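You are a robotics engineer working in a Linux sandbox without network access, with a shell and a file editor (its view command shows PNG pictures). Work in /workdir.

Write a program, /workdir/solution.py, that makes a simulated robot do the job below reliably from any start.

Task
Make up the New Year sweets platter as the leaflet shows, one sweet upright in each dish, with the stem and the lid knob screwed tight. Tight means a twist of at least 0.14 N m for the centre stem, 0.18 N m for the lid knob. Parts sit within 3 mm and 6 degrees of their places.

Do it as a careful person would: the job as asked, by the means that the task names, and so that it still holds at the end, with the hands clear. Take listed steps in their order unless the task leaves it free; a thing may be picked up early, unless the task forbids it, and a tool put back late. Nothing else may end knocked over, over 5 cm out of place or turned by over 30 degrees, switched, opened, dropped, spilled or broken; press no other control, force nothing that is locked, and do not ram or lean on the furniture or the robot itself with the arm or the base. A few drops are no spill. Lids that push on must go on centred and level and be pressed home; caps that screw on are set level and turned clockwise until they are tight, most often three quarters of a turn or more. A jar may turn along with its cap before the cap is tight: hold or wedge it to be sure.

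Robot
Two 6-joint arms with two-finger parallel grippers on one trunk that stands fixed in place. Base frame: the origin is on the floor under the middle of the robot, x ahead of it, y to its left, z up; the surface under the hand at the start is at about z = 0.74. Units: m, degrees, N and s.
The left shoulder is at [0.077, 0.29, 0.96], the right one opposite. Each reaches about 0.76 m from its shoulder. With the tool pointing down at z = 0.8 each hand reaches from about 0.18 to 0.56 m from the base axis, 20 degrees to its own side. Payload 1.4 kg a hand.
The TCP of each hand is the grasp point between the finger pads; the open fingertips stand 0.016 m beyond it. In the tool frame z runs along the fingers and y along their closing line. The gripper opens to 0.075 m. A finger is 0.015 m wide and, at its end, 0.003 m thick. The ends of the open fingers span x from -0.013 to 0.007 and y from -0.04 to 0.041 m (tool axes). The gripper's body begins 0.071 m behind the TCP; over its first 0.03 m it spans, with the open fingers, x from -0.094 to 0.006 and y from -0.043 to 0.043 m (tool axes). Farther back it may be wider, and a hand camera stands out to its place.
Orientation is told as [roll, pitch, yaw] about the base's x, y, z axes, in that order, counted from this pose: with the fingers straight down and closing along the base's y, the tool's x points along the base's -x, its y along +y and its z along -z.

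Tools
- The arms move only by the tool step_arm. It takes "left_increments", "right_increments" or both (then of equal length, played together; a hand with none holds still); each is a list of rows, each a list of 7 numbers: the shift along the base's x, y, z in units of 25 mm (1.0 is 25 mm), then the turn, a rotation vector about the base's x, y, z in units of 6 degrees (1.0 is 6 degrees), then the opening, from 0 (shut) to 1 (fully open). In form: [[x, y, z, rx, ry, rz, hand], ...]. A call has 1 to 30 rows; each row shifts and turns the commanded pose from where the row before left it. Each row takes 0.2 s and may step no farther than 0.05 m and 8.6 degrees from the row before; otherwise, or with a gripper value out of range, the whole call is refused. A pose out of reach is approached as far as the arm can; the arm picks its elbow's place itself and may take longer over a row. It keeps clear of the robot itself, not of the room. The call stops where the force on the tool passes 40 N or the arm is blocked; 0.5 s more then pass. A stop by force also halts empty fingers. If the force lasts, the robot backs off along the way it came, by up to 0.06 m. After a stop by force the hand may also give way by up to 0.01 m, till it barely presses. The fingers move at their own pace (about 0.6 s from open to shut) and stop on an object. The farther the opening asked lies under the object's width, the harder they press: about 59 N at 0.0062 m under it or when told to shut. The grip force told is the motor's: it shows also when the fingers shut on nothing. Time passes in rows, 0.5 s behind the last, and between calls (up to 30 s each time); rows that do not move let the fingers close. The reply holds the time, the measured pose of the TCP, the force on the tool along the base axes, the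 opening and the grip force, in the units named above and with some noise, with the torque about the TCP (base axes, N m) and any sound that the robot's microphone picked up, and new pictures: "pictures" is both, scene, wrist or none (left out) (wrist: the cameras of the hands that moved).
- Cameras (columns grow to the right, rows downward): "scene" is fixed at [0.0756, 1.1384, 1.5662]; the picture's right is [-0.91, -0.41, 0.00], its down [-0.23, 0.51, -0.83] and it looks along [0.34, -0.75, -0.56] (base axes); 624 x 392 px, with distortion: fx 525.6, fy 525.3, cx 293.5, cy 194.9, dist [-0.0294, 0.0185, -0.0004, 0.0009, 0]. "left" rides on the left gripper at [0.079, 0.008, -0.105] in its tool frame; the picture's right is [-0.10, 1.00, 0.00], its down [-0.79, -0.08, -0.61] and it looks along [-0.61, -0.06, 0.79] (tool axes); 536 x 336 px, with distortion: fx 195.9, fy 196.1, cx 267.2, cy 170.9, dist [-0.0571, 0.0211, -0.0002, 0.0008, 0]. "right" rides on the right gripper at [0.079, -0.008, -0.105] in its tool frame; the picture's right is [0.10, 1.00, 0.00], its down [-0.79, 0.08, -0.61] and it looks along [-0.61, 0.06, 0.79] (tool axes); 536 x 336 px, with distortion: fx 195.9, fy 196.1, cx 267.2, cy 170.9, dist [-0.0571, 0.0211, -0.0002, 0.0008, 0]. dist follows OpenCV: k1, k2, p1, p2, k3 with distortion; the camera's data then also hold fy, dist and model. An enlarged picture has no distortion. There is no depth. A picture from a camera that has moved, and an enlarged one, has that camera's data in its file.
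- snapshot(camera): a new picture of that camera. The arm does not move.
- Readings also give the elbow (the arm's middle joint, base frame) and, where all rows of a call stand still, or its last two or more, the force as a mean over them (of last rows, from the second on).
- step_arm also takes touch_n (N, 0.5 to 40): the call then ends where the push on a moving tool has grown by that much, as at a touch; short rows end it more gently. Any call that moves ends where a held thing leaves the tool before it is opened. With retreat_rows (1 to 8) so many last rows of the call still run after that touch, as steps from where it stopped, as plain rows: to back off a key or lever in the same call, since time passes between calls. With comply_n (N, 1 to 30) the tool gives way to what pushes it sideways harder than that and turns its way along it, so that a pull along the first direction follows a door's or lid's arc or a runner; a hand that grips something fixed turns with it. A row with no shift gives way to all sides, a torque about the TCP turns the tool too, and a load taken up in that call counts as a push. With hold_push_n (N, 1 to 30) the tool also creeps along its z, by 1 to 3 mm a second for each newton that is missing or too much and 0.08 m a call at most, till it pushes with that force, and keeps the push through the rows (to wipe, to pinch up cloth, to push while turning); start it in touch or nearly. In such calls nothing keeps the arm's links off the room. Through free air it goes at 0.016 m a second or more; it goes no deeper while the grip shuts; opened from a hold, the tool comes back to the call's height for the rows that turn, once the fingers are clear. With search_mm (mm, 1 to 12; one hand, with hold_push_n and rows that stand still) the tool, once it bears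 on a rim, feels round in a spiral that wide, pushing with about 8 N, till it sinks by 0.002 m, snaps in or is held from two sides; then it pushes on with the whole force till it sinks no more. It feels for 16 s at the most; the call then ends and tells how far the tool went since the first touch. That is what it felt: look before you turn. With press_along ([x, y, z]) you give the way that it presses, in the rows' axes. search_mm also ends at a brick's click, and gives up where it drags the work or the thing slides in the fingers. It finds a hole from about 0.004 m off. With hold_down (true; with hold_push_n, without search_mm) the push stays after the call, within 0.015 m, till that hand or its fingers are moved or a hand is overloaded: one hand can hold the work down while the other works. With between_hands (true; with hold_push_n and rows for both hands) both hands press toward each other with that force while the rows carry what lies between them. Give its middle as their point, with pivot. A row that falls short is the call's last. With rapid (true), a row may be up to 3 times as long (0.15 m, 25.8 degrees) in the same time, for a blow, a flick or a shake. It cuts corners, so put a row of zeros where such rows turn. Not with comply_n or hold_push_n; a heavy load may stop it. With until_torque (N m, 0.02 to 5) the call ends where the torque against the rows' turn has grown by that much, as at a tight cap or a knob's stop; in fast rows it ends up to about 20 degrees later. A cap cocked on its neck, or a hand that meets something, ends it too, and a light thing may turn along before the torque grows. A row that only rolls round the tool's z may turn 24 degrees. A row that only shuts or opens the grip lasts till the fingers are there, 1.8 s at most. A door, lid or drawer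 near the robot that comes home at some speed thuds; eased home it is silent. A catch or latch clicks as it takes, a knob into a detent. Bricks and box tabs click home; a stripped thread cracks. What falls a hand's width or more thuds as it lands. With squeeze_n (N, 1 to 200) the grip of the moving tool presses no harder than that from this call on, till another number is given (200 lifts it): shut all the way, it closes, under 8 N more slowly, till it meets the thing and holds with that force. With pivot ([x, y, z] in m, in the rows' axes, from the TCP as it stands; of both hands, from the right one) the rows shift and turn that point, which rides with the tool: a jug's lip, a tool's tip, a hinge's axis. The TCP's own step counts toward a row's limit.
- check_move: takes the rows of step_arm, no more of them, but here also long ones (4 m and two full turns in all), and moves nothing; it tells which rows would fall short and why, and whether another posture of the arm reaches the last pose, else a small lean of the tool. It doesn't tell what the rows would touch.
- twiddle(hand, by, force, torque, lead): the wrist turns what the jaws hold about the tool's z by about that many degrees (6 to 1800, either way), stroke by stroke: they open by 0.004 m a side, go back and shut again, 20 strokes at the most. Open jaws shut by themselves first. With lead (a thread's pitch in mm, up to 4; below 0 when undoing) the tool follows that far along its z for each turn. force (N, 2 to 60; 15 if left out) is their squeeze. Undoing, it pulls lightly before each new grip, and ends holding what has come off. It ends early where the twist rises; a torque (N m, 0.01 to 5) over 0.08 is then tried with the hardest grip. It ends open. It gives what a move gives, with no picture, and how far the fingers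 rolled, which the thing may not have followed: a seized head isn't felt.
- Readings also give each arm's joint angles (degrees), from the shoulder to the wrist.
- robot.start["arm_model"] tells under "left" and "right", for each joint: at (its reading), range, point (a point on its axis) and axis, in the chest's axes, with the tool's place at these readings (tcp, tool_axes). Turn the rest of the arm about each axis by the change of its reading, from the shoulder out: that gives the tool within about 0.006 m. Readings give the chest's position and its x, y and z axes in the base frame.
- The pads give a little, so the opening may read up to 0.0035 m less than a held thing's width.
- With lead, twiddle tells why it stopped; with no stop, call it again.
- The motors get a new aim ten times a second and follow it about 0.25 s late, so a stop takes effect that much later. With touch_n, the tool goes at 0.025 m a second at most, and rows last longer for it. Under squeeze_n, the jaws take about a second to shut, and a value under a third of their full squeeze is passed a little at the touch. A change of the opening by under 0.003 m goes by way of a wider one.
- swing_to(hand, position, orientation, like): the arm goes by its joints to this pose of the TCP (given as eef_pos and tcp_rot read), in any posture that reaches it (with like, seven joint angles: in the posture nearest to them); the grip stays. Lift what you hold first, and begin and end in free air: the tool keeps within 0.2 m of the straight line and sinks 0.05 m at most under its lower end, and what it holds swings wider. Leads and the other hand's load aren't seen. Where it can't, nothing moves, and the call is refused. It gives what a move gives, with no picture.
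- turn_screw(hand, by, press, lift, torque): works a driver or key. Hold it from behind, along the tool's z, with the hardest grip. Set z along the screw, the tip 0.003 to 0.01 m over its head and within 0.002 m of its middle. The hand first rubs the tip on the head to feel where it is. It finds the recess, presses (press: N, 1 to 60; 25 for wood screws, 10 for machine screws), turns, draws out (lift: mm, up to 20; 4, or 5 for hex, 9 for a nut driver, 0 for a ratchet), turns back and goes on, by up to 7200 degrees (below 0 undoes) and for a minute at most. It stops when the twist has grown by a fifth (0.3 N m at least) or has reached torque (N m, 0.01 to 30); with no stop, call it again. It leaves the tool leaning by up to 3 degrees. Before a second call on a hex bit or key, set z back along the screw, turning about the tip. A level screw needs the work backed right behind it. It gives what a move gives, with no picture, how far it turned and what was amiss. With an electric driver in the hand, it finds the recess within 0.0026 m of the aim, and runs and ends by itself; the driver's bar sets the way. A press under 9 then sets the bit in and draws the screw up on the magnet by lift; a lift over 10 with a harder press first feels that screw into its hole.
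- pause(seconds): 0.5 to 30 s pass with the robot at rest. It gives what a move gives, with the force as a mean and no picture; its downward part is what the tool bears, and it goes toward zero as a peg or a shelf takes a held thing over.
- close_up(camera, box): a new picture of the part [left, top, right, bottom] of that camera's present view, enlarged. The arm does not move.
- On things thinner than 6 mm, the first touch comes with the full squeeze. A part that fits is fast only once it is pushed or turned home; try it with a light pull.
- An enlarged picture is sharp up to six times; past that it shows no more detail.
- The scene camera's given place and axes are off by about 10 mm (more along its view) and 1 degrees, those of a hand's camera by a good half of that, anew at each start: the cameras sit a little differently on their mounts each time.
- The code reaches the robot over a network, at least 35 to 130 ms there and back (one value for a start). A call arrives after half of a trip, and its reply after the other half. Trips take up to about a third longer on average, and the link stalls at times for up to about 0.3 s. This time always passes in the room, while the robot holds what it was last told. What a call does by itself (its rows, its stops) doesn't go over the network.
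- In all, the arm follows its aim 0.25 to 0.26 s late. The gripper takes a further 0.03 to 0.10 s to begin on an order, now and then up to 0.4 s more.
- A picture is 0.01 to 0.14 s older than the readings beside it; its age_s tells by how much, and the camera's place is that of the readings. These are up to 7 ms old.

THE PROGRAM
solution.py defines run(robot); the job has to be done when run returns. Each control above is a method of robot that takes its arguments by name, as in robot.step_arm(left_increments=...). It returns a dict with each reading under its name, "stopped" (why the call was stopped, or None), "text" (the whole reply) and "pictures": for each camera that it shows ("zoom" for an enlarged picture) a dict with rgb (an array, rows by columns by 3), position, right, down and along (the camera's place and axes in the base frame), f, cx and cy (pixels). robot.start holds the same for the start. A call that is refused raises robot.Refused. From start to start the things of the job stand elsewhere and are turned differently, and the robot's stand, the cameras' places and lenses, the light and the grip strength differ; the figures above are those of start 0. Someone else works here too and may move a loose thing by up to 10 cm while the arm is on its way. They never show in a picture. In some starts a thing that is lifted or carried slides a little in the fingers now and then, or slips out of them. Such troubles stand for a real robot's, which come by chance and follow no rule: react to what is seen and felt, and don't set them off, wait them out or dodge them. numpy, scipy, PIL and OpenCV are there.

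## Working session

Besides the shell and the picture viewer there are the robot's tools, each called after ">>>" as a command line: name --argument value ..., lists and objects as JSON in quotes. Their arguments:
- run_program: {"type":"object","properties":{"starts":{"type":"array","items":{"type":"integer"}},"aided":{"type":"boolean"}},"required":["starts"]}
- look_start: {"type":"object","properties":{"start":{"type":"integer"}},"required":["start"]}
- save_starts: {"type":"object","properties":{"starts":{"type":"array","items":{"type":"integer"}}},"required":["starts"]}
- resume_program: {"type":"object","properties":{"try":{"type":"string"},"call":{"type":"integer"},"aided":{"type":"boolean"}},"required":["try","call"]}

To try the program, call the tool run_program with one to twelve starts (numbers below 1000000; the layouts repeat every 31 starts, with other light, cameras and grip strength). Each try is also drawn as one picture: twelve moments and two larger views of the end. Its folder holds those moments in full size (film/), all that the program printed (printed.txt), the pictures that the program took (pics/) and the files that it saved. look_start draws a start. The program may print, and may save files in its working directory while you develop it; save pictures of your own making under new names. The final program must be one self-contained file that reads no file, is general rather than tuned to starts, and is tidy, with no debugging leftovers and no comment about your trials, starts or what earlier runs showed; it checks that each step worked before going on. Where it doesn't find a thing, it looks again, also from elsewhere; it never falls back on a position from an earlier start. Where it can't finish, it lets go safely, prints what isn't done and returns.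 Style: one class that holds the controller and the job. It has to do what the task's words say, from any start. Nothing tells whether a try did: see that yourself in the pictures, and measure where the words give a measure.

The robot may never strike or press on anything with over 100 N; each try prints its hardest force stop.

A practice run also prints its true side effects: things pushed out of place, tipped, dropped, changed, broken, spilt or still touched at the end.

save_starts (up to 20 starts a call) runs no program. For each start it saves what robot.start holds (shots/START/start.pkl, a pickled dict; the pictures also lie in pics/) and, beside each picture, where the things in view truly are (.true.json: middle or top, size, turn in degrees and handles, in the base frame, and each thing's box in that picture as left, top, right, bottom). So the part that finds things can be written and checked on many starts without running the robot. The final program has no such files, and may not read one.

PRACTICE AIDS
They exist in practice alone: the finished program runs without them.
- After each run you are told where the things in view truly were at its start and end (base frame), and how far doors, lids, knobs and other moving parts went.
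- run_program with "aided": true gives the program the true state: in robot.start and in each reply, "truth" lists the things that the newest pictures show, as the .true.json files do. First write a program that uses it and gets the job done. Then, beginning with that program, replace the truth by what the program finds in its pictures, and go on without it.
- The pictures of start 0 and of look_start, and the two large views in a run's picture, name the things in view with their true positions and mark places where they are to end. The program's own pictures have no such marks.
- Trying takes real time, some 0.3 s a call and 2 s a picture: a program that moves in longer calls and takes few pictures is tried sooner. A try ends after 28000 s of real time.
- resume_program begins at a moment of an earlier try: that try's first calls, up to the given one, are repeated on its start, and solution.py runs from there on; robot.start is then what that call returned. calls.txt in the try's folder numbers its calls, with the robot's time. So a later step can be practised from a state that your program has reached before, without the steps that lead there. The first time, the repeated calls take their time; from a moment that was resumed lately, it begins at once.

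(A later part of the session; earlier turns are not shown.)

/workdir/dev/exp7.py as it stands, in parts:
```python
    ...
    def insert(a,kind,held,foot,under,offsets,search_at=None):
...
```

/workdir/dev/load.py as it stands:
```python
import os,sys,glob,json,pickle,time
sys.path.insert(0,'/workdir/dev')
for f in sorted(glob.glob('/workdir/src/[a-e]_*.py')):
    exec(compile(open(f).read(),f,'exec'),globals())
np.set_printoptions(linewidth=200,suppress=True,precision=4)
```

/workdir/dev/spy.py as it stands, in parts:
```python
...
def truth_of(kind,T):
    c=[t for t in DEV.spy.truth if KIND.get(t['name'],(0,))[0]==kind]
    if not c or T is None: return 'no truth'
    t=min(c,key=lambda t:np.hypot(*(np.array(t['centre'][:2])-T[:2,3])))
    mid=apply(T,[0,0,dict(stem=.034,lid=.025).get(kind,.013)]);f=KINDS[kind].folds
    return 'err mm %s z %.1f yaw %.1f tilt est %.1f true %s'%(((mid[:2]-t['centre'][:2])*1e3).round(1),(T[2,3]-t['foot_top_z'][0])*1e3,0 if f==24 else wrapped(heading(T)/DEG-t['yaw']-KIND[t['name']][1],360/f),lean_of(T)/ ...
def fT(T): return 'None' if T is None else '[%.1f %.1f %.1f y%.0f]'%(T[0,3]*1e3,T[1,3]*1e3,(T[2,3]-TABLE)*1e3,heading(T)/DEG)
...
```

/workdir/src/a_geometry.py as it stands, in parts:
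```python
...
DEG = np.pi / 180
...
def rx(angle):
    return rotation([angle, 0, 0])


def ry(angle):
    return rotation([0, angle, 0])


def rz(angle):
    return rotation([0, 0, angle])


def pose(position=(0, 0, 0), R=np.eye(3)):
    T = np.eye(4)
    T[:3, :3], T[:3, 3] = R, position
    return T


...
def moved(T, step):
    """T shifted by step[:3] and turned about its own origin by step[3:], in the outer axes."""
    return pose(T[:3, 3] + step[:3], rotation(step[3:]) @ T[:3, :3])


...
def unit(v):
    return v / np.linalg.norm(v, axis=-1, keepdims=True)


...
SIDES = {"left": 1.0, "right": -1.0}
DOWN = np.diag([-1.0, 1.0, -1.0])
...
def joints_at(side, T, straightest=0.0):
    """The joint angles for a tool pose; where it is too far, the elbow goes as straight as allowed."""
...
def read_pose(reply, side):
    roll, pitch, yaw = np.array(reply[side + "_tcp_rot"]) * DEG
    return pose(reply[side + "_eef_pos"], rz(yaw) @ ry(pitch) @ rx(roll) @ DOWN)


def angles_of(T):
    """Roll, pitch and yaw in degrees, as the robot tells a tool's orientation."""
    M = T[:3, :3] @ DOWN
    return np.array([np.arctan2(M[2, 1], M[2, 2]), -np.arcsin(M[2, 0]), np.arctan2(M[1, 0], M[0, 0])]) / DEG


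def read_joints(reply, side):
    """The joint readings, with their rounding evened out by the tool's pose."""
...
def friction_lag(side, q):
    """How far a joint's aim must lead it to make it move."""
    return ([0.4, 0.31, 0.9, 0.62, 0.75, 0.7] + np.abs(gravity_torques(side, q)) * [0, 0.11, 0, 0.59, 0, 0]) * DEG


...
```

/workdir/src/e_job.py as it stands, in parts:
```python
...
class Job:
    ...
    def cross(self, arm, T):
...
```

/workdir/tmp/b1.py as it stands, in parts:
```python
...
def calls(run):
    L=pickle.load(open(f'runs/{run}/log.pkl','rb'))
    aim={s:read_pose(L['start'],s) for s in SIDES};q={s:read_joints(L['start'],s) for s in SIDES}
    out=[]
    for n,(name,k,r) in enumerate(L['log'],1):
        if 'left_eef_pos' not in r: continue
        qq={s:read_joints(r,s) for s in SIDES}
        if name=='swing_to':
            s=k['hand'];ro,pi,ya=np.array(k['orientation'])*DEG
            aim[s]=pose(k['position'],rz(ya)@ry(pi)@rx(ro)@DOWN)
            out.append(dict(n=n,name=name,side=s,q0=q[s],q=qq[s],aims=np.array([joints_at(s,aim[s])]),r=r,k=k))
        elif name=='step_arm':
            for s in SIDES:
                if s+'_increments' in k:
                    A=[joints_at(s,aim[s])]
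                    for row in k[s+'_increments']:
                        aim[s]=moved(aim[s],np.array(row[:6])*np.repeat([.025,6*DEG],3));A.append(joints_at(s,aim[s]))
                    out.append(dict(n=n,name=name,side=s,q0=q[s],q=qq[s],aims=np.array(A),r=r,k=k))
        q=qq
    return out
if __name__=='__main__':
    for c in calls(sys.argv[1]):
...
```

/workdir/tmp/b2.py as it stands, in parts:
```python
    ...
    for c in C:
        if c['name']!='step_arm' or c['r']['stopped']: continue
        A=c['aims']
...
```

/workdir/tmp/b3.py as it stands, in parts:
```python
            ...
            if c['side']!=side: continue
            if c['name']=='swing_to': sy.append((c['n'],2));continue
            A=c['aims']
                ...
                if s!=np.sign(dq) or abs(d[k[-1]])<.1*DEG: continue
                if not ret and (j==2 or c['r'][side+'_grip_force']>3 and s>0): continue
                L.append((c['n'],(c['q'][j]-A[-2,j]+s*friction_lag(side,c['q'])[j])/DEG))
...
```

View /workdir/tmp/b3.png

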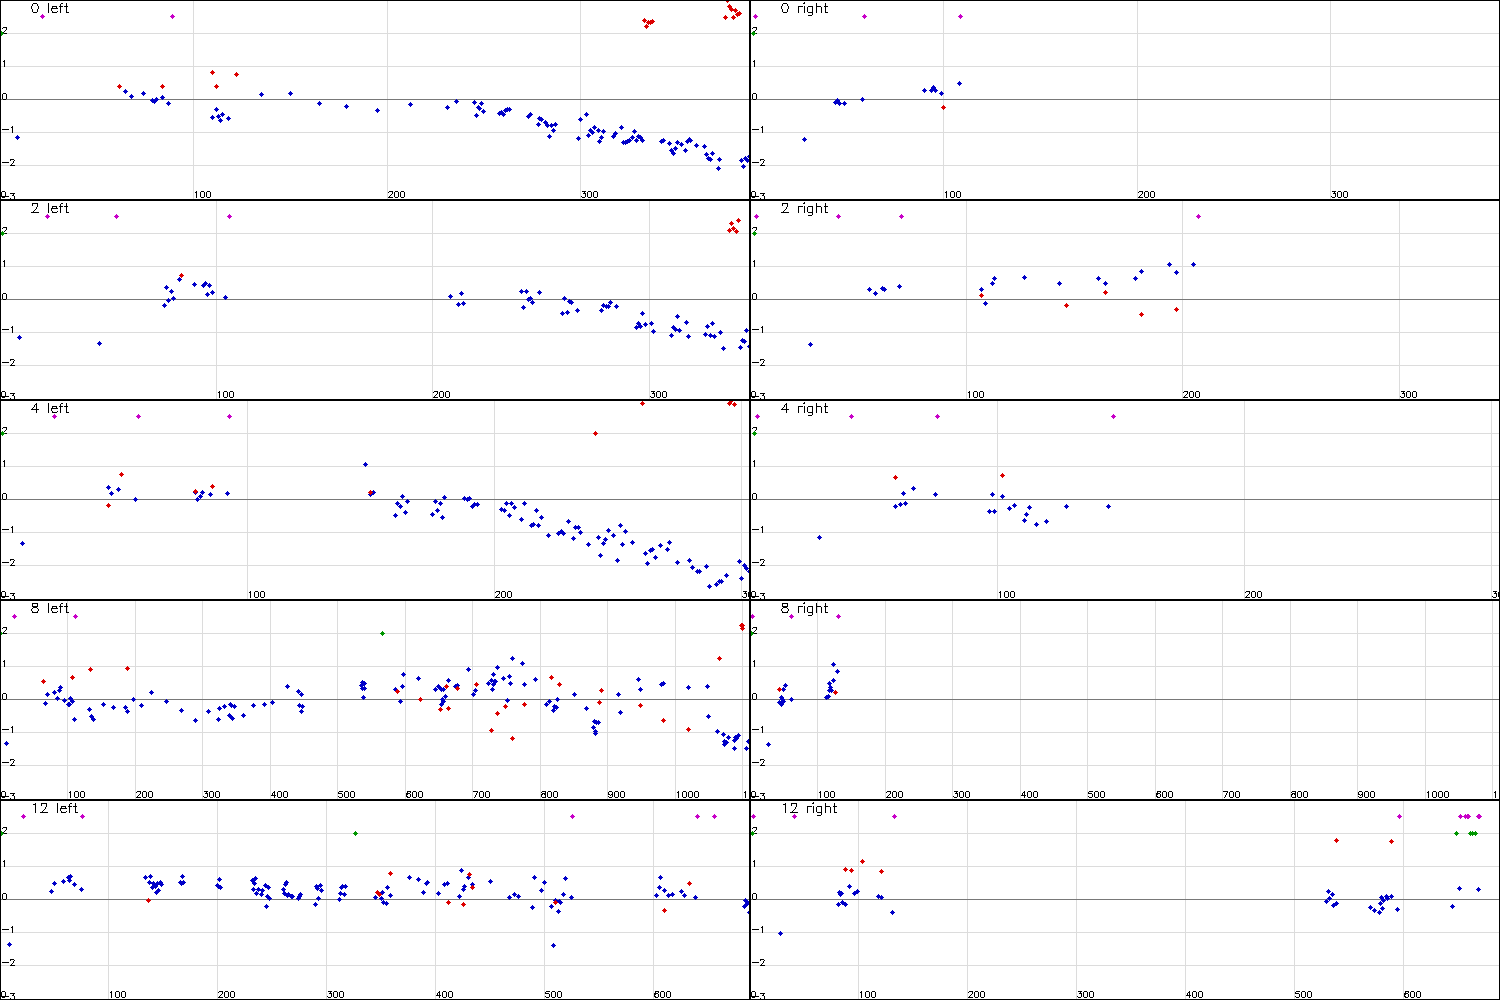

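```bash
cd /workdir; cat > tmp/b4.py <<'E'
import sys,pickle
sys.path.insert(0,'dev')
from load import *
np.set_printoptions(linewidth=220,suppress=True,precision=2)
Ls={st:pickle.load(open(f'runs/019_start{st}/log.pkl','rb')) for st in (0,2,4,8,12)}
for L in Ls.values():
    L['q']=[{s:read_joints(r,s) for s in SIDES} if 'left_eef_pos' in r else None for _,_,r in L['log']]
U=np.repeat([.025,6*DEG],3)
def score(rowf,callf=lambda T:T):
    res=[]
    for st,L in Ls.items():
        aim={s:read_pose(L['start'],s) for s in SIDES};q={s:read_joints(L['start'],s) for s in SIDES};e=[]
        for (name,k,r),qq in zip(L['log'],L['q']):
            if qq is None: continue
            if name=='swing_to':
                s=k['hand'];ro,pi,ya=np.array(k['orientation'])*DEG
                aim[s]=pose(k['position'],rz(ya)@ry(pi)@rx(ro)@DOWN)
            elif name=='step_arm':
                for s in SIDES:
                    if s+'_increments' in k:
                        P=[aim[s]]
                        for row in k[s+'_increments']: P.append(rowf(P[-1],np.array(row[:6])))
                        aim[s]=callf(P[-1])
                        dq=(qq[s]-q[s])[1]
                        if len(P)>4 and abs(dq)>1*DEG and not r['stopped'] and r[s+'_grip_force']<3 and abs((qq[s]-q[s])[2])<.6*DEG and not any(k[s+'_increments'][-1][:6]):
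                            e.append((qq[s][1]-joints_at(s,P[-1])[1]+np.sign(dq)*friction_lag(s,qq[s])[1])/DEG)
            q=qq
        e=np.array(e);res.append('%d: n%d %.2f/%.2f'%(st,len(e),np.median(e[-20:]),e.std()))
    return ' '.join(res)
if __name__=='__main__':
    print('plain',score(lambda T,r:moved(T,r*U)))
    for d in (1,2,3): print('round',d,score(lambda T,r:moved(T,r.round(d)*U)))
    for d in (3,4): print('pos round row',d,score(lambda T,r:(lambda X:pose(X[:3,3].round(d),X[:3,:3]))(moved(T,r*U))))
    for d in (3,4): print('pos round call',d,score(lambda T,r:moved(T,r*U),lambda X:pose(X[:3,3].round(d),X[:3,:3])))
    print('euler',score(lambda T,r:pose(T[:3,3]+r[:3]*.025,rz(r[5]*6*DEG)@ry(r[4]*6*DEG)@rx(r[3]*6*DEG)@T[:3,:3])))
E
python3 tmp/b4.py; python3 - <<'E'
import pickle
L=pickle.load(open('/workdir/runs/019_start4/log.pkl','rb'))
for n in (215,216,217): 
    name,k,r=L['log'][n];print(name,{a:(b if 'incr' not in a else len(b)) for a,b in k.items()});print(r['text'])
print(L['log'][216][2].keys())
E
```

```text
plain 0: n33 -0.38/0.31 2: n42 -0.21/0.32 4: n46 -0.23/0.26 8: n63 -0.10/0.45 12: n100 -0.04/0.64
round 1 0: n33 1.16/7.41 2: n42 -15.29/6.93 4: n46 -24.15/8.74 8: n63 -11.26/11.68 12: n100 -2.62/11.08
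round 2 0: n33 -6.30/2.64 2: n42 -4.87/2.13 4: n46 -1.43/0.81 8: n63 -5.73/4.17 12: n100 -4.59/2.06
round 3 0: n33 -0.40/0.32 2: n42 -0.38/0.37 4: n46 -0.29/0.28 8: n63 0.08/0.47 12: n100 0.14/0.66
pos round row 3 0: n33 17.27/8.57 2: n42 -1.32/2.58 4: n46 -6.80/4.07 8: n63 -8.95/18.58 12: n100 -1.30/2.72
pos round row 4 0: n33 0.31/0.12 2: n42 0.30/0.20 4: n46 0.22/0.20 8: n63 0.07/0.21 12: n100 0.24/0.63
pos round call 3 0: n33 0.71/0.50 2: n42 -0.52/0.34 4: n46 -0.04/0.31 8: n63 0.58/0.97 12: n100 -0.95/0.90
pos round call 4 0: n33 -0.31/0.30 2: n42 -0.24/0.32 4: n46 -0.21/0.26 8: n63 -0.00/0.42 12: n100 0.07/0.63
euler 0: n33 0.72/0.65 2: n42 1.27/0.52 4: n46 0.69/0.62 8: n63 0.66/1.86 12: n100 0.45/0.90
step_arm {'left_increments': 4}
time: 485.7
left_eef_pos: [0.4694, -0.0014, 0.8089]
left_tcp_rot: [1.0, -18.2, -39.2]
left_ft_force: [6.6, -4.3, -0.8]
left_ft_torque: [-0.01, -0.04, -0.03]
left_grip_width: 0.0498
left_grip_force: 0.1
left_joint angles: [36.7, 53.3, 0.0, 65.8, 42.7, 90.2, -2.4]
left_elbow: [0.2435, 0.1608, 1.1204]
right_eef_pos: [0.2547, -0.3342, 0.964]
right_tcp_rot: [-2.1, -11.4, -9.7]
right_ft_force: [0.7, 0.2, 0.2]
right_ft_torque: [-0.01, 0.0, -0.01]
right_grip_width: 0.041
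right_grip_force: 0.0
right_joint angles: [-8.3, -17.3, 0.0, 121.9, 64.1, 92.3, 1.3]
right_elbow: [0.0023, -0.2906, 1.2094]
left joints allow a turn about the tool's z of: [120.0, -120.0]
chest position: [-0.0002, -0.0001, 0.96]
chest axes: [[1.0, 0.0, 0.0], [0.0, 1.0, 0.0], [0.0, 0.0, 1.0]]
step_arm {'left_increments': 9}
time: 488.1
left_eef_pos: [0.4678, -0.0014, 0.7887]
left_tcp_rot: [1.0, -17.3, -39.2]
left_ft_force: [0.3, -0.1, 2.0]
left_ft_torque: [0.04, 0.06, -0.05]
left_grip_width: 0.0498
left_grip_force: 0.1
left_joint angles: [36.8, 55.5, 0.0, 66.3, 40.9, 90.3, -2.4]
left_elbow: [0.2499, 0.1606, 1.1102]
right_eef_pos: [0.2546, -0.3342, 0.964]
right_tcp_rot: [-2.1, -11.4, -9.7]
right_ft_force: [-0.2, -0.5, 0.1]
right_ft_torque: [-0.01, -0.02, -0.02]
right_grip_width: 0.041
right_grip_force: 0.1
right_joint angles: [-8.3, -17.3, 0.0, 121.9, 64.1, 92.3, 1.3]
right_elbow: [0.0023, -0.2906, 1.2094]
left joints allow a turn about the tool's z of: [120.0, -120.0]
chest position: [-0.0002, -0.0001, 0.96]
chest axes: [[1.0, 0.0, 0.0], [0.0, 1.0, 0.0], [0.0, 0.0, 1.0]]
step_arm {'left_increments': 6}
time: 489.9
left_eef_pos: [0.4673, -0.0014, 0.808]
left_tcp_rot: [1.1, -18.2, -39.3]
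left_ft_force: [5.0, -4.7, -1.2]
left_ft_torque: [0.02, -0.02, -0.04]
left_grip_width: 0.0498
left_grip_force: 0.1
left_joint angles: [36.8, 52.9, 0.0, 66.7, 42.1, 90.3, -2.4]
left_elbow: [0.244, 0.158, 1.1176]
right_eef_pos: [0.2546, -0.3342, 0.964]
right_tcp_rot: [-2.1, -11.4, -9.7]
right_ft_force: [-0.1, -0.1, 0.0]
right_ft_torque: [-0.01, -0.04, -0.03]
right_grip_width: 0.041
right_grip_force: 0.0
right_joint angles: [-8.3, -17.3, 0.0, 121.9, 64.1, 92.3, 1.3]
right_elbow: [0.0021, -0.2914, 1.209]
left joints allow a turn about the tool's z of: [120.0, -120.0]
chest position: [-0.0002, -0.0001, 0.96]
chest axes: [[1.0, 0.0, 0.0], [0.0, 1.0, 0.0], [0.0, 0.0, 1.0]]
dict_keys(['stopped', 'text', 'time', 'left_eef_pos', 'left_tcp_rot', 'left_ft_force', 'left_ft_torque', 'left_grip_width', 'left_grip_force', 'left_joint angles', 'left_elbow', 'right_eef_pos', 'right_tcp_rot', 'right_ft_force', 'right_ft_torque', 'right_grip_width', 'right_grip_force', 'right_joint angles', 'right_elbow', "left joints allow a turn about the tool's z of", 'chest position', 'chest axes', 'truth', 'pictures'])
```

```bash
cd /workdir; cat > tmp/b5.py <<'E'
import sys
sys.path.insert(0,'tmp')
from b4 import *
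from scipy.spatial.transform import Rotation as Ro
def rpy(a):
    ro,pi,ya=a*DEG;return rz(ya)@ry(pi)@rx(ro)@DOWN
def score(f):
    rows=[]
    for st,L in Ls.items():
        aim={s:read_pose(L['start'],s) for s in SIDES};q={s:read_joints(L['start'],s) for s in SIDES};e=[[] for _ in range(6)]
        for (name,k,r),qq in zip(L['log'],L['q']):
            if qq is None: continue
            if name=='swing_to':
                s=k['hand'];aim[s]=pose(np.round(k['position'],4),f(rpy(np.array(k['orientation']))))
            elif name=='step_arm':
                for s in SIDES:
                    if s+'_increments' in k:
                        P=[aim[s]]
                        for row in k[s+'_increments']:
                            X=moved(P[-1],np.array(row[:6])*U);P.append(pose(X[:3,3].round(4),f(X[:3,:3])))
                        aim[s]=P[-1]
                        if len(P)>4 and not r['stopped'] and r[s+'_grip_force']<3 and s=='left':
                            a,b=joints_at(s,P[-2]),joints_at(s,P[-4]);c=joints_at(s,P[-5])
                            for j in range(6):
                                dq=(qq[s]-q[s])[j]
                                if abs(dq)>.6*DEG and (a-c)[j]*np.sign(dq)>.05*DEG and abs(a-b)[j]<.3*DEG:
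                                    e[j].append((qq[s][j]-a[j]+np.sign(dq)*friction_lag(s,qq[s])[j])/DEG)
            q=qq
        rows.append('  %2d '%st+' | '.join('n%3d %5.2f/%.2f'%(len(x),np.median(x[-20:]),1.48*np.median(np.abs(x-np.median(x)))) if len(x) else ' '*15 for x in e))
    return '\n'+'\n'.join(rows)
print('none',score(lambda R:R))
for d in (1,2): print('rpy',d,score(lambda R:rpy(angles_of(pose(R=R)).round(d))))
for d in (3,4): print('quat',d,score(lambda R:Ro.from_quat(Ro.from_matrix(R).as_quat().round(d)).as_matrix()))
E
python3 tmp/b5.py
```

```text
none 
   0 n 11  0.00/0.13 | n  9  0.45/0.20 | n 11  0.13/0.36 | n 20  0.31/0.17 | n 22 -0.16/0.15 | n 13 -0.16/0.08
   2 n 14 -0.08/0.20 | n  6  0.03/0.18 | n  7  0.55/0.62 | n 14 -0.20/0.44 | n 26 -0.03/0.16 | n  9 -0.01/0.14
   4 n 13 -0.06/0.17 | n 11  0.23/0.22 | n 22  0.47/0.57 | n 15  0.13/0.41 | n 20 -0.15/0.11 | n 15 -0.13/0.10
   8 n 14 -0.01/0.11 | n  8  0.14/0.20 | n 15  0.17/0.49 | n 29 -0.21/0.22 | n 45 -0.27/0.21 | n 23  0.08/0.14
  12 n 11  0.00/0.12 | n 13  0.20/0.28 | n 12  0.14/0.15 | n 49  0.10/0.21 | n 46  0.07/0.16 | n 28  0.01/0.16
rpy 1 
   0 n 17  0.63/1.05 | n  9  1.09/0.88 | n 40 -3.30/2.71 | n 20  6.67/0.49 | n 22  1.56/0.92 | n 13  1.21/0.66
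   2 n 16 -0.30/0.23 | n  6  1.07/0.93 | n 17 -1.69/0.93 | n 18  0.06/0.71 | n 26 -0.83/0.35 | n  9 -0.62/0.41
   4 n 15 -1.03/0.25 | n 11  1.17/0.44 | n 35 -1.77/0.92 | n 40 -0.02/1.42 | n 20 -1.90/0.96 | n 15 -0.24/0.63
   8 n 27  1.57/0.37 | n  8 -0.36/1.47 | n 28  4.04/3.24 | n 42  0.06/2.01 | n 46  0.45/3.81 | n 23  3.85/0.53
  12 n 11 -0.31/0.58 | n 13 -0.67/1.33 | n 12  1.59/1.95 | n 69 -5.62/1.24 | n 46  3.84/1.01 | n 28 -1.78/0.57
rpy 2 
   0 n 11 -0.08/0.14 | n  9  0.45/0.20 | n 11  0.20/0.26 | n 20  0.16/0.23 | n 22 -0.23/0.27 | n 13 -0.70/0.15
   2 n 14 -0.17/0.21 | n  6  0.06/0.19 | n  7  0.51/0.65 | n 14 -0.37/0.56 | n 26 -0.21/0.20 | n  9 -0.17/0.11
   4 n 13  0.02/0.16 | n 11  0.26/0.21 | n 21  0.35/0.55 | n 15  0.26/0.58 | n 20 -0.13/0.18 | n 15 -0.16/0.10
   8 n 13 -0.01/0.08 | n  8  0.15/0.21 | n 16  0.18/0.50 | n 29 -0.83/0.32 | n 45 -0.14/0.32 | n 23 -1.24/0.18
  12 n 11 -0.00/0.16 | n 13  0.25/0.27 | n 12  0.09/0.21 | n 49  0.10/0.21 | n 46  0.07/0.27 | n 28 -0.10/0.18
quat 3 
   0 n 11  0.78/0.34 | n  9 -0.71/0.38 | n 41  1.31/0.66 | n 29 -1.57/1.07 | n 22  0.42/0.74 | n 13  0.98/0.18
   2 n 16  0.14/0.49 | n  6  2.45/1.18 | n 16 -5.25/1.34 | n 18  3.70/2.05 | n 27  1.03/2.43 | n  9  0.02/0.83
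   4 n 20 -0.10/0.20 | n 11  2.50/0.76 | n 31 -4.18/1.23 | n 44  4.99/1.19 | n 20 -0.63/1.27 | n 15  1.20/0.65
   8 n 13 -0.10/0.50 | n 10  0.37/1.35 | n 20  1.07/2.85 | n 41 -3.27/2.02 | n 45  1.03/3.29 | n 23  0.08/1.30
  12 n 27  0.44/0.24 | n 13 -0.11/0.44 | n 12  0.88/1.01 | n 72  1.54/0.66 | n 46 -2.23/1.64 | n 29  0.87/0.75
quat 4 
   0 n 11  0.01/0.13 | n  9  0.24/0.13 | n 11  0.27/0.31 | n 20  0.09/0.18 | n 22  0.13/0.10 | n 13  0.22/0.08
   2 n 15 -0.09/0.18 | n  6  0.11/0.18 | n  7  0.34/0.45 | n 14 -0.15/0.50 | n 26 -0.08/0.21 | n  9  0.09/0.21
   4 n 13 -0.08/0.16 | n 11  0.39/0.18 | n 21  0.13/0.62 | n 15  0.36/0.38 | n 20 -0.17/0.14 | n 15 -0.02/0.09
   8 n 13 -0.05/0.15 | n  8  0.14/0.21 | n 15  0.22/0.48 | n 29 -0.47/0.20 | n 45 -0.28/0.19 | n 23 -0.35/0.17
  12 n 12 -0.03/0.16 | n 13  0.27/0.21 | n 12  0.09/0.26 | n 49  0.14/0.21 | n 46 -0.01/0.22 | n 28 -0.04/0.18
```

```bash
cd /workdir; sed -i '/^print(.none/,$d' tmp/b5.py; cat >> tmp/b5.py <<'E'
def ortho(M):
    u,_,v=np.linalg.svd(M);return u@v
def zx(R,d,first=2,second=0):
    R=R.round(d);a=unit(R[:,first]);b=unit(R[:,second]-a*(a@R[:,second]));M=np.zeros((3,3));M[:,first]=a;M[:,second]=b;k=3-first-second;M[:,k]=np.cross(M[:,(k+1)%3],M[:,(k+2)%3]);return M
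print('mat4',score(lambda R:ortho(R.round(4))))
print('rpy3',score(lambda R:rpy(angles_of(pose(R=R)).round(3))))
print('rad4',score(lambda R:rpy((angles_of(pose(R=R))*DEG).round(4)/DEG)))
print('zx4',score(lambda R:zx(R,4)))
print('zy4',score(lambda R:zx(R,4,2,1)))
E
python3 tmp/b5.py
```

```text
mat4 
   0 n 11  0.01/0.13 | n  9  0.44/0.21 | n 11  0.17/0.37 | n 20  0.30/0.17 | n 22 -0.16/0.13 | n 13 -0.13/0.10
   2 n 14 -0.10/0.19 | n  6  0.03/0.17 | n  7  0.57/0.61 | n 14 -0.23/0.44 | n 26 -0.06/0.17 | n  9 -0.01/0.14
   4 n 13 -0.03/0.17 | n 11  0.28/0.17 | n 21  0.26/0.51 | n 15  0.23/0.39 | n 20 -0.17/0.13 | n 15 -0.12/0.11
   8 n 14 -0.01/0.11 | n  8  0.16/0.21 | n 15  0.21/0.47 | n 29 -0.29/0.28 | n 45 -0.22/0.21 | n 23 -0.07/0.15
  12 n 11 -0.02/0.16 | n 13  0.24/0.20 | n 12  0.14/0.22 | n 49  0.14/0.20 | n 46 -0.01/0.18 | n 28  0.02/0.21
rpy3 
   0 n 11 -0.01/0.13 | n  9  0.46/0.21 | n 11  0.13/0.36 | n 20  0.29/0.17 | n 22 -0.17/0.16 | n 13 -0.18/0.08
   2 n 14 -0.08/0.20 | n  6  0.03/0.17 | n  7  0.55/0.62 | n 14 -0.21/0.44 | n 26 -0.04/0.17 | n  9 -0.01/0.12
   4 n 13 -0.06/0.17 | n 11  0.21/0.24 | n 21  0.37/0.59 | n 15  0.12/0.41 | n 20 -0.14/0.10 | n 15 -0.13/0.12
   8 n 14 -0.01/0.11 | n  8  0.13/0.20 | n 15  0.17/0.48 | n 29 -0.18/0.23 | n 45 -0.25/0.21 | n 23  0.06/0.17
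  12 n 11  0.00/0.12 | n 13  0.20/0.27 | n 12  0.14/0.15 | n 49  0.10/0.20 | n 46  0.07/0.16 | n 28  0.01/0.15
rad4 
   0 n 11 -0.00/0.11 | n  9  0.40/0.19 | n 11  0.20/0.33 | n 20  0.23/0.15 | n 22 -0.11/0.12 | n 13 -0.57/0.08
   2 n 14 -0.09/0.18 | n  6  0.09/0.14 | n  7  0.41/0.38 | n 14 -0.24/0.45 | n 26 -0.07/0.17 | n  9 -0.01/0.16
   4 n 13 -0.09/0.17 | n 11  0.24/0.23 | n 22  0.51/0.59 | n 15  0.10/0.33 | n 20 -0.18/0.10 | n 15 -0.12/0.13
   8 n 13  0.01/0.11 | n  8  0.14/0.25 | n 15  0.18/0.41 | n 29 -0.42/0.18 | n 45 -0.25/0.32 | n 23  0.23/0.20
  12 n 11 -0.01/0.13 | n 13  0.20/0.27 | n 12  0.13/0.21 | n 49  0.04/0.25 | n 46  0.02/0.17 | n 28 -0.05/0.13
zx4 
   0 n 11 -0.02/0.13 | n  9  0.49/0.24 | n 11  0.09/0.34 | n 20  0.30/0.18 | n 22 -0.18/0.17 | n 13 -0.14/0.05
   2 n 16 -0.09/0.16 | n  6  0.12/0.14 | n  7  0.40/0.55 | n 14 -0.16/0.49 | n 26 -0.07/0.14 | n  9 -0.08/0.19
   4 n 13 -0.07/0.17 | n 11  0.21/0.28 | n 21  0.44/0.60 | n 15  0.13/0.35 | n 20 -0.16/0.11 | n 15 -0.09/0.10
   8 n 14 -0.01/0.09 | n  8  0.19/0.25 | n 15  0.18/0.34 | n 29 -0.19/0.30 | n 45 -0.12/0.16 | n 23  0.05/0.13
  12 n 11 -0.01/0.12 | n 13  0.22/0.15 | n 12  0.18/0.21 | n 49  0.05/0.18 | n 46  0.05/0.17 | n 28  0.01/0.15
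zy4 
   0 n 11 -0.02/0.13 | n  9  0.49/0.24 | n 11  0.10/0.34 | n 20  0.30/0.18 | n 22 -0.18/0.17 | n 13 -0.13/0.09
   2 n 16 -0.09/0.16 | n  6  0.12/0.14 | n  7  0.40/0.55 | n 14 -0.15/0.49 | n 26 -0.07/0.14 | n  9 -0.10/0.14
   4 n 13 -0.06/0.17 | n 11  0.22/0.27 | n 21  0.44/0.60 | n 15  0.13/0.36 | n 20 -0.16/0.11 | n 15 -0.11/0.08
   8 n 14 -0.01/0.10 | n  8  0.19/0.25 | n 15  0.18/0.41 | n 29 -0.19/0.30 | n 45 -0.12/0.16 | n 23  0.03/0.13
  12 n 11 -0.01/0.11 | n 13  0.22/0.15 | n 12  0.16/0.21 | n 49  0.04/0.18 | n 46  0.04/0.17 | n 28  0.04/0.20
```

```bash
cd /workdir; sed -n '231,$p' runs/019_start12/out.txt | cut -c1-200 | sed 's/ M \[.*//; s/tilt est/te/' | grep -v "trim\|== adv" | cut -c1-5,12-
```

```text
 423     look_after -> cream [386.2 -33.2 5.6 y-122] err mm [-6.8 -9.2] z -0.4 yaw -1.8 te 0.2 true 0
 423    check_seat -> cream [ 0.8 -0.1  0. ]
 423   carry left green#5 [515.6 386.0 0.0 y-14] to [456.2 79.5 6.0 y58] seat strain 1.12 tilt 0 at [37. 27.]
 425     look_after -> green [511.4 383.4 0.0 y-15] err mm [  2.4 -11.6] z 0.0 yaw -1.9 te 0.0 true 0
 427     plunge -> miss [ 0.9  0.3 -1.2] at z 15.3 F [-2.7, -0.3, 2.1]
 429    pick -> F [0.4, 1.0, -0.4]
 430    plunge -> miss [-1.7  0.2 -2.1] at z 50.5 F [2.3, -0.2, -3.9]
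 432    look_after -> platter [422.5 25.9 0.0 y-2] err mm [-3.5 -7.1] z 0.0 yaw -0.9 te 0.0 true 0
 433    check_hold change [ 0.5  2.4 -1.9 -2.2  0.5  3.1] err mm [-1.4 -6.9] z -0.2 yaw -2.3 te 2.5 true 1
 436    plunge -> miss [2.3 0.6 2.5] at z 12.7 F [-4.9, 1.8, 3.3]
 444    rub False [[2.1 -2.4 -1.5] [2.1 -2.3 -1.6] [2.1 -2.2 -1.7] [1.6 -2.0 -1.7] [1.2 -1.7 -1.8] [1.2 -1.3 -1.9] [1.0 -1.3 -1.9] [0.5 -1.0 -1.9] [0.4 -0.3 -2.2]]
 450    rub False [[0.7 5.7 -2.2] [1.6 4.8 -1.9] [1.7 4.0 -1.8] [1.7 3.6 -1.9] [1.7 3.1 -1.8] [1.8 2.0 -1.5] [-1.0 -0.2 -4.7]]
 451    plunge -> miss [-2.2 -3.1 -0.7] at z 39.3 F [0.8, 0.4, -3.2]
 452    look_after -> platter [420.8 24.3 0.0 y-2] err mm [-5.2 -8.7] z 0.0 yaw -0.9 te 0.0 true 0
 453    check_hold change [-0.2  0.3  0.4 -0.3 -0.1 -0.1] err mm [-2.9 -8.6] z -0.2 yaw -2.7 te 1.9 true 1
 456    plunge -> miss [-1.2  0.   4.2] at z 14.4 F [-4.3, 2.6, 3.1]
 464    rub True [[-1.4 -3.6 0.2] [-1.6 -3.5 -0.4] [-1.5 -3.5 -0.9] [-0.9 -3.4 -1.6] [-0.9 -3.3 -1.7] [-0.2 -3.2 -2.1] [-0.1 -3.0 -2.3] [-0.2 -2.7 -2.5] [0.9 0.2 -8.9]]
 465    plunge -> miss [-0.6  4.4  2.1] at z 5.1 F [-3.5, 0.8, 1.8]
 468    plunge -> miss [-1.  -0.5  1.9] at z 88.1 F [2.2, -1.0, -2.1]
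 469     look_after -> green [456.5 82.2 5.5 y58] err mm [-2.6 -9.5] z -0.5 yaw -1.5 te 1.6 true 0
 469    check_seat -> green [-0.3  1.1  0. ]
 469   carry left green#6 [361.1 430.7 0.0 y-90] to [355.3 26.6 6.0 y178] seat strain 0.16 tilt 10 at [41. -4.]
 471     look_after -> green [362.4 434.4 0.0 y-91] err mm [ 4.4 -5.6] z 0.0 yaw -2.8 te 0.0 true 0
 473     plunge -> miss [-0.9 -0.7  0.5] at z 17.8 F [-2.7, -0.2, 1.2]
 475    pick -> F [-1.3, -0.3, 0.2]
 476    plunge -> miss [-0.7  0.1  1.3] at z 55.9 F [0.5, 0.7, -3.2]
 479    look_after -> platter [422.7 23.9 0.0 y-2] err mm [-3.3 -9.1] z 0.0 yaw -0.5 te 0.0 true 0
 480    check_hold change [-0.3 -0.4  0.6 -0.9 -0.4  3.6] err mm [-3.4 -7.7] z 3.2 yaw -1.1 te 2.4 true 2
 484    plunge -> miss [ 0.2 -0.2  1.3] at z 11.5 F [-2.0, 0.8, 0.7]
 485    rub True [[2.4 1.8 -2.7] [0.7 0.9 -5.5]]
 486    plunge -> miss [-0.4 -1.5  2.5] at z 5.5 F [-1.6, 2.5, 2.2]
 489    plunge -> miss [-0.1 -0.6  3.1] at z 88.3 F [1.3, -2.3, -2.3]
 490     look_after -> green [353.9 24.4 5.6 y179] err mm [-5.  -8.8] z -0.4 yaw -1.5 te 0.9 true 0
 490    check_seat -> green [-0.3 -1.3  0. ]
 490   carry left green#7 [704.4 399.5 0.0 y175] to [360.0 220.0 0.0 y-160] spot strain 2.23 tilt 50 at [ 6. 37.]
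 493     look_after -> green [702.7 401.9 0.0 y175] err mm [  2.7 -14.1] z 0.0 yaw -1.0 te 0.0 true 0
 497     plunge -> miss [0.6 0.3 0.1] at z 19.1 F [-3.9, -0.3, 3.5]
 499    pick -> F [2.9, -0.2, 0.9]
 500    plunge -> miss [-3.   0.5 -2.9] at z 48.9 F [2.2, 0.2, -3.7]
 502    check_hold change [-0.1  1.2  0.9 -0.  -0.4  0.8] err mm [ 0.8 -8.9] z 0.5 yaw -0.3 te 1.5 true 1
 504    plunge -> miss [0.1 0.6 2.1] at z -0.9 F [-1.4, 0.9, 2.9]
 507    plunge -> miss [ 0.4 -0.9  2.2] at z 77.4 F [0.5, -0.9, -2.8]
 507   carry left green#7 [360.0 220.0 0.0 y-160] to [405.0 -185.0 0.0 y-140] spot strain 0.72 tilt 38 at [41. -7.]
 509     look_after -> green [362.7 221.2 0.0 y-160] err mm [ 1.7 -7.8] z 0.0 yaw -1.2 te 0.0 true 0
 513     plunge -> miss [1.2 0.5 2.6] at z 21.3 F [-0.7, 0.0, 2.4]
 514     plunge -> miss [-1.7 -0.3  0.8] at z 30.5 F [1.4, -0.2, -2.7]
 515     plunge -> miss [1.  0.7 1.5] at z 17.7 F [-1.0, -0.6, 2.5]
 517    pick -> F [1.9, -0.2, 0.5]
 518    plunge -> miss [-1.4 -0.4  0.3] at z 52.5 F [2.4, 0.0, -3.3]
 520    check_hold change [ 2.2  1.2  0.3  0.4 -2.3  2.8] err mm [-3.7 -5.8] z 1.5 yaw 0.8 te 2.4 true 1
 522    plunge -> miss [2.4 0.3 2.9] at z -0.1 F [-1.2, 1.8, 1.8]
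 525    plunge -> miss [-2.  -1.   0.5] at z 78.9 F [2.0, -2.9, -2.6]
 525   carry right green#7 [405.0 -185.0 0.0 y-140] to [454.1 -32.8 6.0 y-63] seat strain 0.17 tilt 10 at [41. -4.]
 528     look_after -> green [402.8 -186.2 0.0 y-142] err mm [-10.2  -7.2] z 0.0 yaw -2.3 te 0.0 true 0
 530     plunge -> miss [ 2.2 -0.2  0.6] at z 17.9 F [-0.7, 0.4, 2.2]
 531     plunge -> miss [0.8 0.3 0. ] at z 28.3 F [3.0, 0.6, -2.2]
 532     plunge -> miss [2.9 0.2 0.8] at z 17.5 F [-0.8, -0.4, 3.0]
 534    pick -> F [1.5, -0.8, 0.5]
 535    plunge -> miss [-0.   0.2  1.2] at z 55.3 F [3.3, 0.7, -1.5]
 537    look_after -> platter [421.7 23.2 0.0 y-2] err mm [-4.3 -9.8] z 0.0 yaw -0.9 te 0.0 true 0
 538    check_hold change [-0.8 -0.6 -0.5 -0.2  0.5  3.7] err mm [ -6.2 -11. ] z 1.6 yaw -1.7 te 1.0 true 1
 548    plunge -> miss [-8.4 -1.5  4.4] at z 14.6 F [0.7, 0.4, 6.9]
 558    rub False [[-8.1 1.4 0.4] [-8.2 1.4 0.2] [-8.7 1.6 -0.6] [-8.5 1.6 -0.6] [-8.5 1.4 -1.0] [-8.5 1.4 -1.0] [-7.9 1.2 -1.1] [-1.7 0.6 -1.1] [-1.6 0.3 -1.4] [-1.1 0.2 -1.2] [-0.4 0.5 -1.3]]
 566    rub True [[-1.0 -5.5 -1.3] [-1.0 -4.8 -1.2] [-1.1 -4.5 -1.2] [-1.5 -3.9 -1.3] [-1.3 -3.6 -1.3] [-0.9 -3.5 -1.3] [-0.7 -3.0 -1.3] [-0.4 -2.4 -1.4] [0.5 2.3 -5.1]]
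 567    plunge -> miss [1.8 3.9 2.7] at z 5.7 F [-1.7, -1.8, 3.6]
 570    plunge -> miss [-0.4  0.1  0.5] at z 84.3 F [4.6, 2.6, -0.8]
 571     look_after -> green [450.5 -33.2 5.7 y-61] err mm [ -7.5 -10.1] z -0.3 yaw -0.5 te 0.4 true 0
 571   PRINT Trying again: the green dish doesn't sit in its place.
 571   recover 
 574    plunge -> miss [-0.4  0.2  1.3] at z 130.4 F [4.8, 2.1, -0.2]
 574   carry right green#7 [450.5 -33.2 5.7 y-61] to [449.3 -35.6 6.0 y-63] seat strain 0.16 tilt 20 at [41. -6.]
 576     look_after -> green [450.2 -34.0 5.7 y-62] err mm [ -7.6 -10.9] z -0.3 yaw -0.6 te 0.8 true 0
 578     plunge -> miss [2.6 0.8 1. ] at z 24.8 F [0.1, -0.6, 2.2]
 579     plunge -> miss [0.7 0.9 0.5] at z 35.3 F [4.3, 2.6, -2.0]
 580     plunge -> miss [-0.3  1.6 -1.6] at z 21.2 F [-1.0, -1.7, 2.4]
 581     plunge -> miss [0.2 1.  0.5] at z 35.4 F [4.9, 3.4, -1.3]
 582     plunge -> miss [ 2.   2.6 -0.8] at z 24.6 F [-0.1, -0.4, 2.5]
 584    pick -> F [3.0, 1.4, 0.1]
 585    plunge -> miss [-1.1 -0.2 -0.7] at z 56.5 F [4.5, 1.5, -2.3]
 587    look_after -> platter [418.6 23.3 0.0 y-2] err mm [-7.4 -9.7] z 0.0 yaw -2.2 te 0.0 true 0
 588    check_hold change [-2.   0.1 -1.5 -0.3  3.2  4.4] err mm [-6.9 -8.6] z 3.7 yaw 0.2 te 1.7 true 3
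 590    plunge -> miss [3.8 0.9 1.7] at z 11.9 F [0.1, -0.3, 1.6]
 591    rub True [[4.1 3.9 -2.3] [2.9 3.3 -7.4]]
 592    plunge -> miss [ 3.5 -0.3  2.7] at z 5.7 F [-0.6, -1.5, 2.8]
 595    plunge -> miss [-1.1  0.4  0.7] at z 82.2 F [3.9, 1.5, -1.1]
 596     look_after -> green [451.8 -35.1 5.1 y-63] err mm [ -7.  -10.1] z -0.9 yaw -0.7 te 0.5 true 0
 596    check_seat -> green [2.1 1.4 0. ]
 596   carry left jelly#9 [271.5 -66.0 0.0 y-60] to [486.4 19.7 8.0 y-62] seat strain 0.19 tilt 20 at [-6.  0.]
 599     look_after -> jelly [271.2 -67.9 0.0 y-60] err mm [-4.8 -7.9] z 0.0 yaw 0.0 te 0.0 true 0
 603     plunge -> miss [0.5 0.4 1. ] at z 27.5 F [-0.6, 1.5, 1.3]
 605    pick -> F [-0.4, -0.3, -0.9]
 606    plunge -> miss [-1.9 -0.5 -0.1] at z 63.8 F [0.7, -1.1, -3.2]
 608    look_after -> platter [420.6 23.4 0.0 y-2] err mm [-5.4 -9.6] z 0.0 yaw -1.8 te 0.0 true 0
 609    check_hold change [-0.1  0.7 -0.4  0.5 -0.   0. ] err mm [ -5.2 -12.6] z 1.6 yaw 0.0 te 1.4 true 1
 611    plunge -> miss [2.4 0.1 4.6] at z 9.6 F [-6.6, 2.9, 2.5]
 614    plunge -> miss [-3.4 -0.7  0.5] at z 99.6 F [3.5, -1.8, -1.3]
 615     look_after -> jelly [489.3 19.5 9.2 y-62] err mm [ -4.8 -11.1] z -0.8 yaw 0.0 te 1.5 true 0
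 615   PRINT Trying again: the jelly cup doesn't sit in its place.
 615   recover 
 618    plunge -> miss [-3.4 -0.1  0.1] at z 140.1 F [1.1, -0.5, -2.6]
 618   carry left jelly#9 [489.3 19.5 9.2 y-32] to [488.2 22.9 8.0 y-62] seat strain 1.69 tilt 20 at [-6.  0.]
 620     look_after -> jelly [490.0 21.2 9.5 y-32] err mm [-4.2 -9.6] z -0.5 yaw 0.0 te 1.3 true 0
 626     plunge -> miss [-0.9  0.2  0. ] at z 38.0 F [-3.9, 2.3, 1.9]
 628    pick -> F [2.5, 0.1, 0.2]
 629    plunge -> miss [-2.2 -0.4  2. ] at z 76.2 F [0.8, -0.4, -2.0]
 631    look_after -> platter [421.1 24.7 0.0 y-2] err mm [-4.9 -8.3] z 0.0 yaw -1.5 te 0.0 true 0
 632    check_hold change [ 0.4  0.3 -0.2  0.4 -0.6  0.1] err mm [ -4.9 -10.6] z 1.3 yaw 0.0 te 2.1 true 2
 636    plunge -> miss [1.5 0.7 4.4] at z 9.4 F [-3.8, 1.1, 1.5]
 639    plunge -> miss [-3.2 -0.2  1.3] at z 100.7 F [1.4, -2.0, -2.6]
 640     look_after -> jelly [490.4 21.9 9.0 y-62] err mm [ -4.8 -10.8] z -1.0 yaw 0.0 te 1.4 true 0
 640    check_seat -> jelly [ 1.7 -1.5  0. ]
 640   carry right jelly#8 [285.3 143.9 0.0 y60] to [389.1 84.5 8.0 y43] seat strain 0.16 tilt 20 at [-6.  0.]
 643     look_after -> jelly [284.0 144.6 0.0 y60] err mm [-1.  -7.4] z 0.0 yaw 0.0 te 0.0 true 0
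 645     plunge -> miss [ 0.5  1.  -0.9] at z 25.6 F [0.0, -1.4, 1.8]
 647    pick -> F [2.1, 3.5, -0.4]
 648        !! stop: stopped in row 10 (right hand): the held thing left the tool; the commanded pose is now the measured one
 649        !! stop: stopped (right hand): the held thing left the tool; the commanded pose is now the measured one
 649   PRINT Trying again: stopped in row 10 (right hand): the held thing left the tool; the commanded pose is now the measured one.
 649   recover 
 652    plunge -> miss [-0.9  0.7 -0.4] at z 110.8 F [1.6, 5.4, -0.9]
 655   recognise -> jelly True [284.3 147.5 0.0 y-0] err mm [ 0.3 -7.5] z 0.0 yaw 0.0 te 0.0 true 0
 655   carry right jelly#10 [285.6 -259.6 0.0 y15] to [389.6 81.4 8.0 y43] seat strain 0.16 tilt 20 at [-6.  0.]
 658     look_after -> jelly [284.3 -258.2 0.0 y15] err mm [-9.7 -7.2] z 0.0 yaw 0.0 te 0.0 true 0
 661         !! right hand out of reach, approached as far as the arm can: row 9 (row 9: the arm would meet the robot's body; short by 0.003 m and 0.0 degrees)
 662     plunge -> miss [-0.7 -0.5 16.3] at z 42.8 F [-0.9, 1.1, -1.1]
 663         !! right hand out of reach, approached as far as the arm can: row 1 (row 1: the arm would meet the robot's body; short by 0.003 m and 0.0 degrees)
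 664     plunge -> miss [-1.3 -1.  19.3] at z 42.8 F [-0.8, 0.5, 1.5]
 665         !! right hand out of reach, approached as far as the arm can: row 7 (row 7: the arm would meet the robot's body; short by 0.003 m and 0.0 degrees)
 666     plunge -> miss [-1.5 -1.5 21.9] at z 42.4 F [0.4, -1.0, 0.1]
 666   PRINT Trying again: the fingers don't get down to their place.
 666   recover 
 669    plunge -> miss [3.  0.  3.3] at z 106.8 F [2.6, -0.2, -1.6]
 669   carry left jelly#8 [284.3 147.5 0.0 y-30] to [389.6 81.4 8.0 y-62] seat strain 0.20 tilt 20 at [-6.  0.]
 672     look_after -> jelly [283.9 146.8 0.0 y-30] err mm [-0.1 -8.2] z 0.0 yaw 0.0 te 0.0 true 0
 684     plunge -> miss [0.9 5.8 2.1] at z 28.6 F [-2.1, 0.0, 0.3]
 685     plunge -> miss [-2.3  8.8  0.7] at z 38.2 F [-0.3, -1.1, -1.9]
 686     plunge -> miss [-1.1 15.1  1.6] at z 26.0 F [-3.1, 0.5, 1.7]
 687     plunge -> miss [-1.9 12.6  1.2] at z 38.7 F [0.6, -2.0, -3.2]
 688     plunge -> miss [-0.8 21.3  2.9] at z 27.8 F [-2.9, 0.7, 1.2]
 688   PRINT Trying again: the fingers don't get down to their place.
 688   PRINT CAPPED
 688   end; cpu 101
```

```bash
cd /workdir; python3 tmp/b1.py 019_start12 657 666 | cut -c1-170; grep -h "out of reach" runs/01[5-9]*/out.txt | cut -c12-170 | sed 's/row [0-9]*//g' | sort | uniq -c | sort -rn | head -20; grep -h "PRINT" runs/019*/out.txt | cut -c12-140 | sort | uniq -c | sort -rn
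```

```text
657 step r 13 t 1391.0 dq [ 19.83   2.51  31.9  -49.78  -2.    -3.85] q-aim [-0.77  0.92  0.07  0.46  0.04 -0.2 ] q [ 11. -14. 155.  11.  88.  -4.] tau [2.68 4.7  0.64]
659 step r 6 t 1393.4 dq [ 0.89 -0.19  0.73 -1.47  0.08  0.24] q-aim [-0.55  1.16  0.52 -0.99  0.05 -0.31] q [ 12. -14. 155.  10.  88.  -4.] tau [2.64 4.69 0.66]
660 step r 6 t 1395.4 dq [-0.38  0.51  0.02 -0.11 -1.08 -0.13] q-aim [-0.38  0.76  0.12 -0.04 -0.22 -0.13] q [ 11. -14. 155.  10.  87.  -4.] tau [2.68 4.65 0.65]
661 step r 15 t 1397.9 dq [-0.3   9.64  0.42 -6.88 -0.01 -0.07] q-aim [-0.3  -6.4   0.52  4.67 -0.01 -0.07] q [ 11.  -4. 156.   3.  87.  -4.] tau [3.4  3.98 0.59]
662 swin r 0 t 1398.8 dq [ 0.08 -0.03 -0.04  0.08  0.02  0.09] q-aim [0.08 0.22 0.06 0.15 0.02 0.09] q [ 11.  -4. 156.   3.  87.  -4.] tau [3.4  3.98 0.59]
663 step r 8 t 1399.6 dq [ 0.01  0.01 -0.01 -0.01 -0.    0.  ] q-aim [ 0.01 -7.2   0.09  6.25 -0.    0.  ] q [ 11.  -4. 156.   3.  87.  -4.] tau [3.4  3.98 0.59]
664 swin r 0 t 1400.5 dq [ 0.12 -0.02 -0.    0.01 -0.01  0.01] q-aim [ 0.12  0.23  0.1   0.08 -0.01  0.01] q [ 11.  -4. 156.   3.  87.  -4.] tau [3.4  3.99 0.59]
665 step r 9 t 1402.6 dq [ 0.09  0.21  0.02 -0.31  0.1  -0.  ] q-aim [ 0.09 -8.08  0.12  6.92  0.1  -0.  ] q [ 11.  -4. 156.   3.  87.  -4.] tau [3.42 3.97 0.59]
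666 swin r 0 t 1403.7 dq [ 0.03 -0.02 -0.01  0.01  0.    0.07] q-aim [0.03 0.23 0.09 0.08 0.   0.07] q [ 11.  -4. 156.   3.  87.  -4.] tau [3.42 3.97 0.59]
      3         !! right hand out of reach, approached as far as the arm can:  (: the arm would meet the robot's body; short by 0.003 m and 0.0 degrees)
     26   PRINT Trying again: the fingers don't get down to their place.
      6   PRINT Trying again: the fingers missed the centre stem.
      6   PRINT CAPPED
      2   PRINT Trying again: the green dish doesn't sit in its place.
      1   PRINT Trying again: the jelly cup doesn't sit in its place.
      1   PRINT Trying again: the green dish doesn't go in.
      1   PRINT Trying again: the cream dish doesn't sit in its place.
      1   PRINT Trying again: the centre stem is not where it was.
      1   PRINT Trying again: the centre stem has been moved.
      1   PRINT Trying again: the centre stem doesn't go in.
      1   PRINT Trying again: stopped in row 13 (right hand): the held thing left the tool; the commanded pose is now the measured one.
      1   PRINT Trying again: stopped in row 10 (right hand): the held thing left the tool; the commanded pose is now the measured one.
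```

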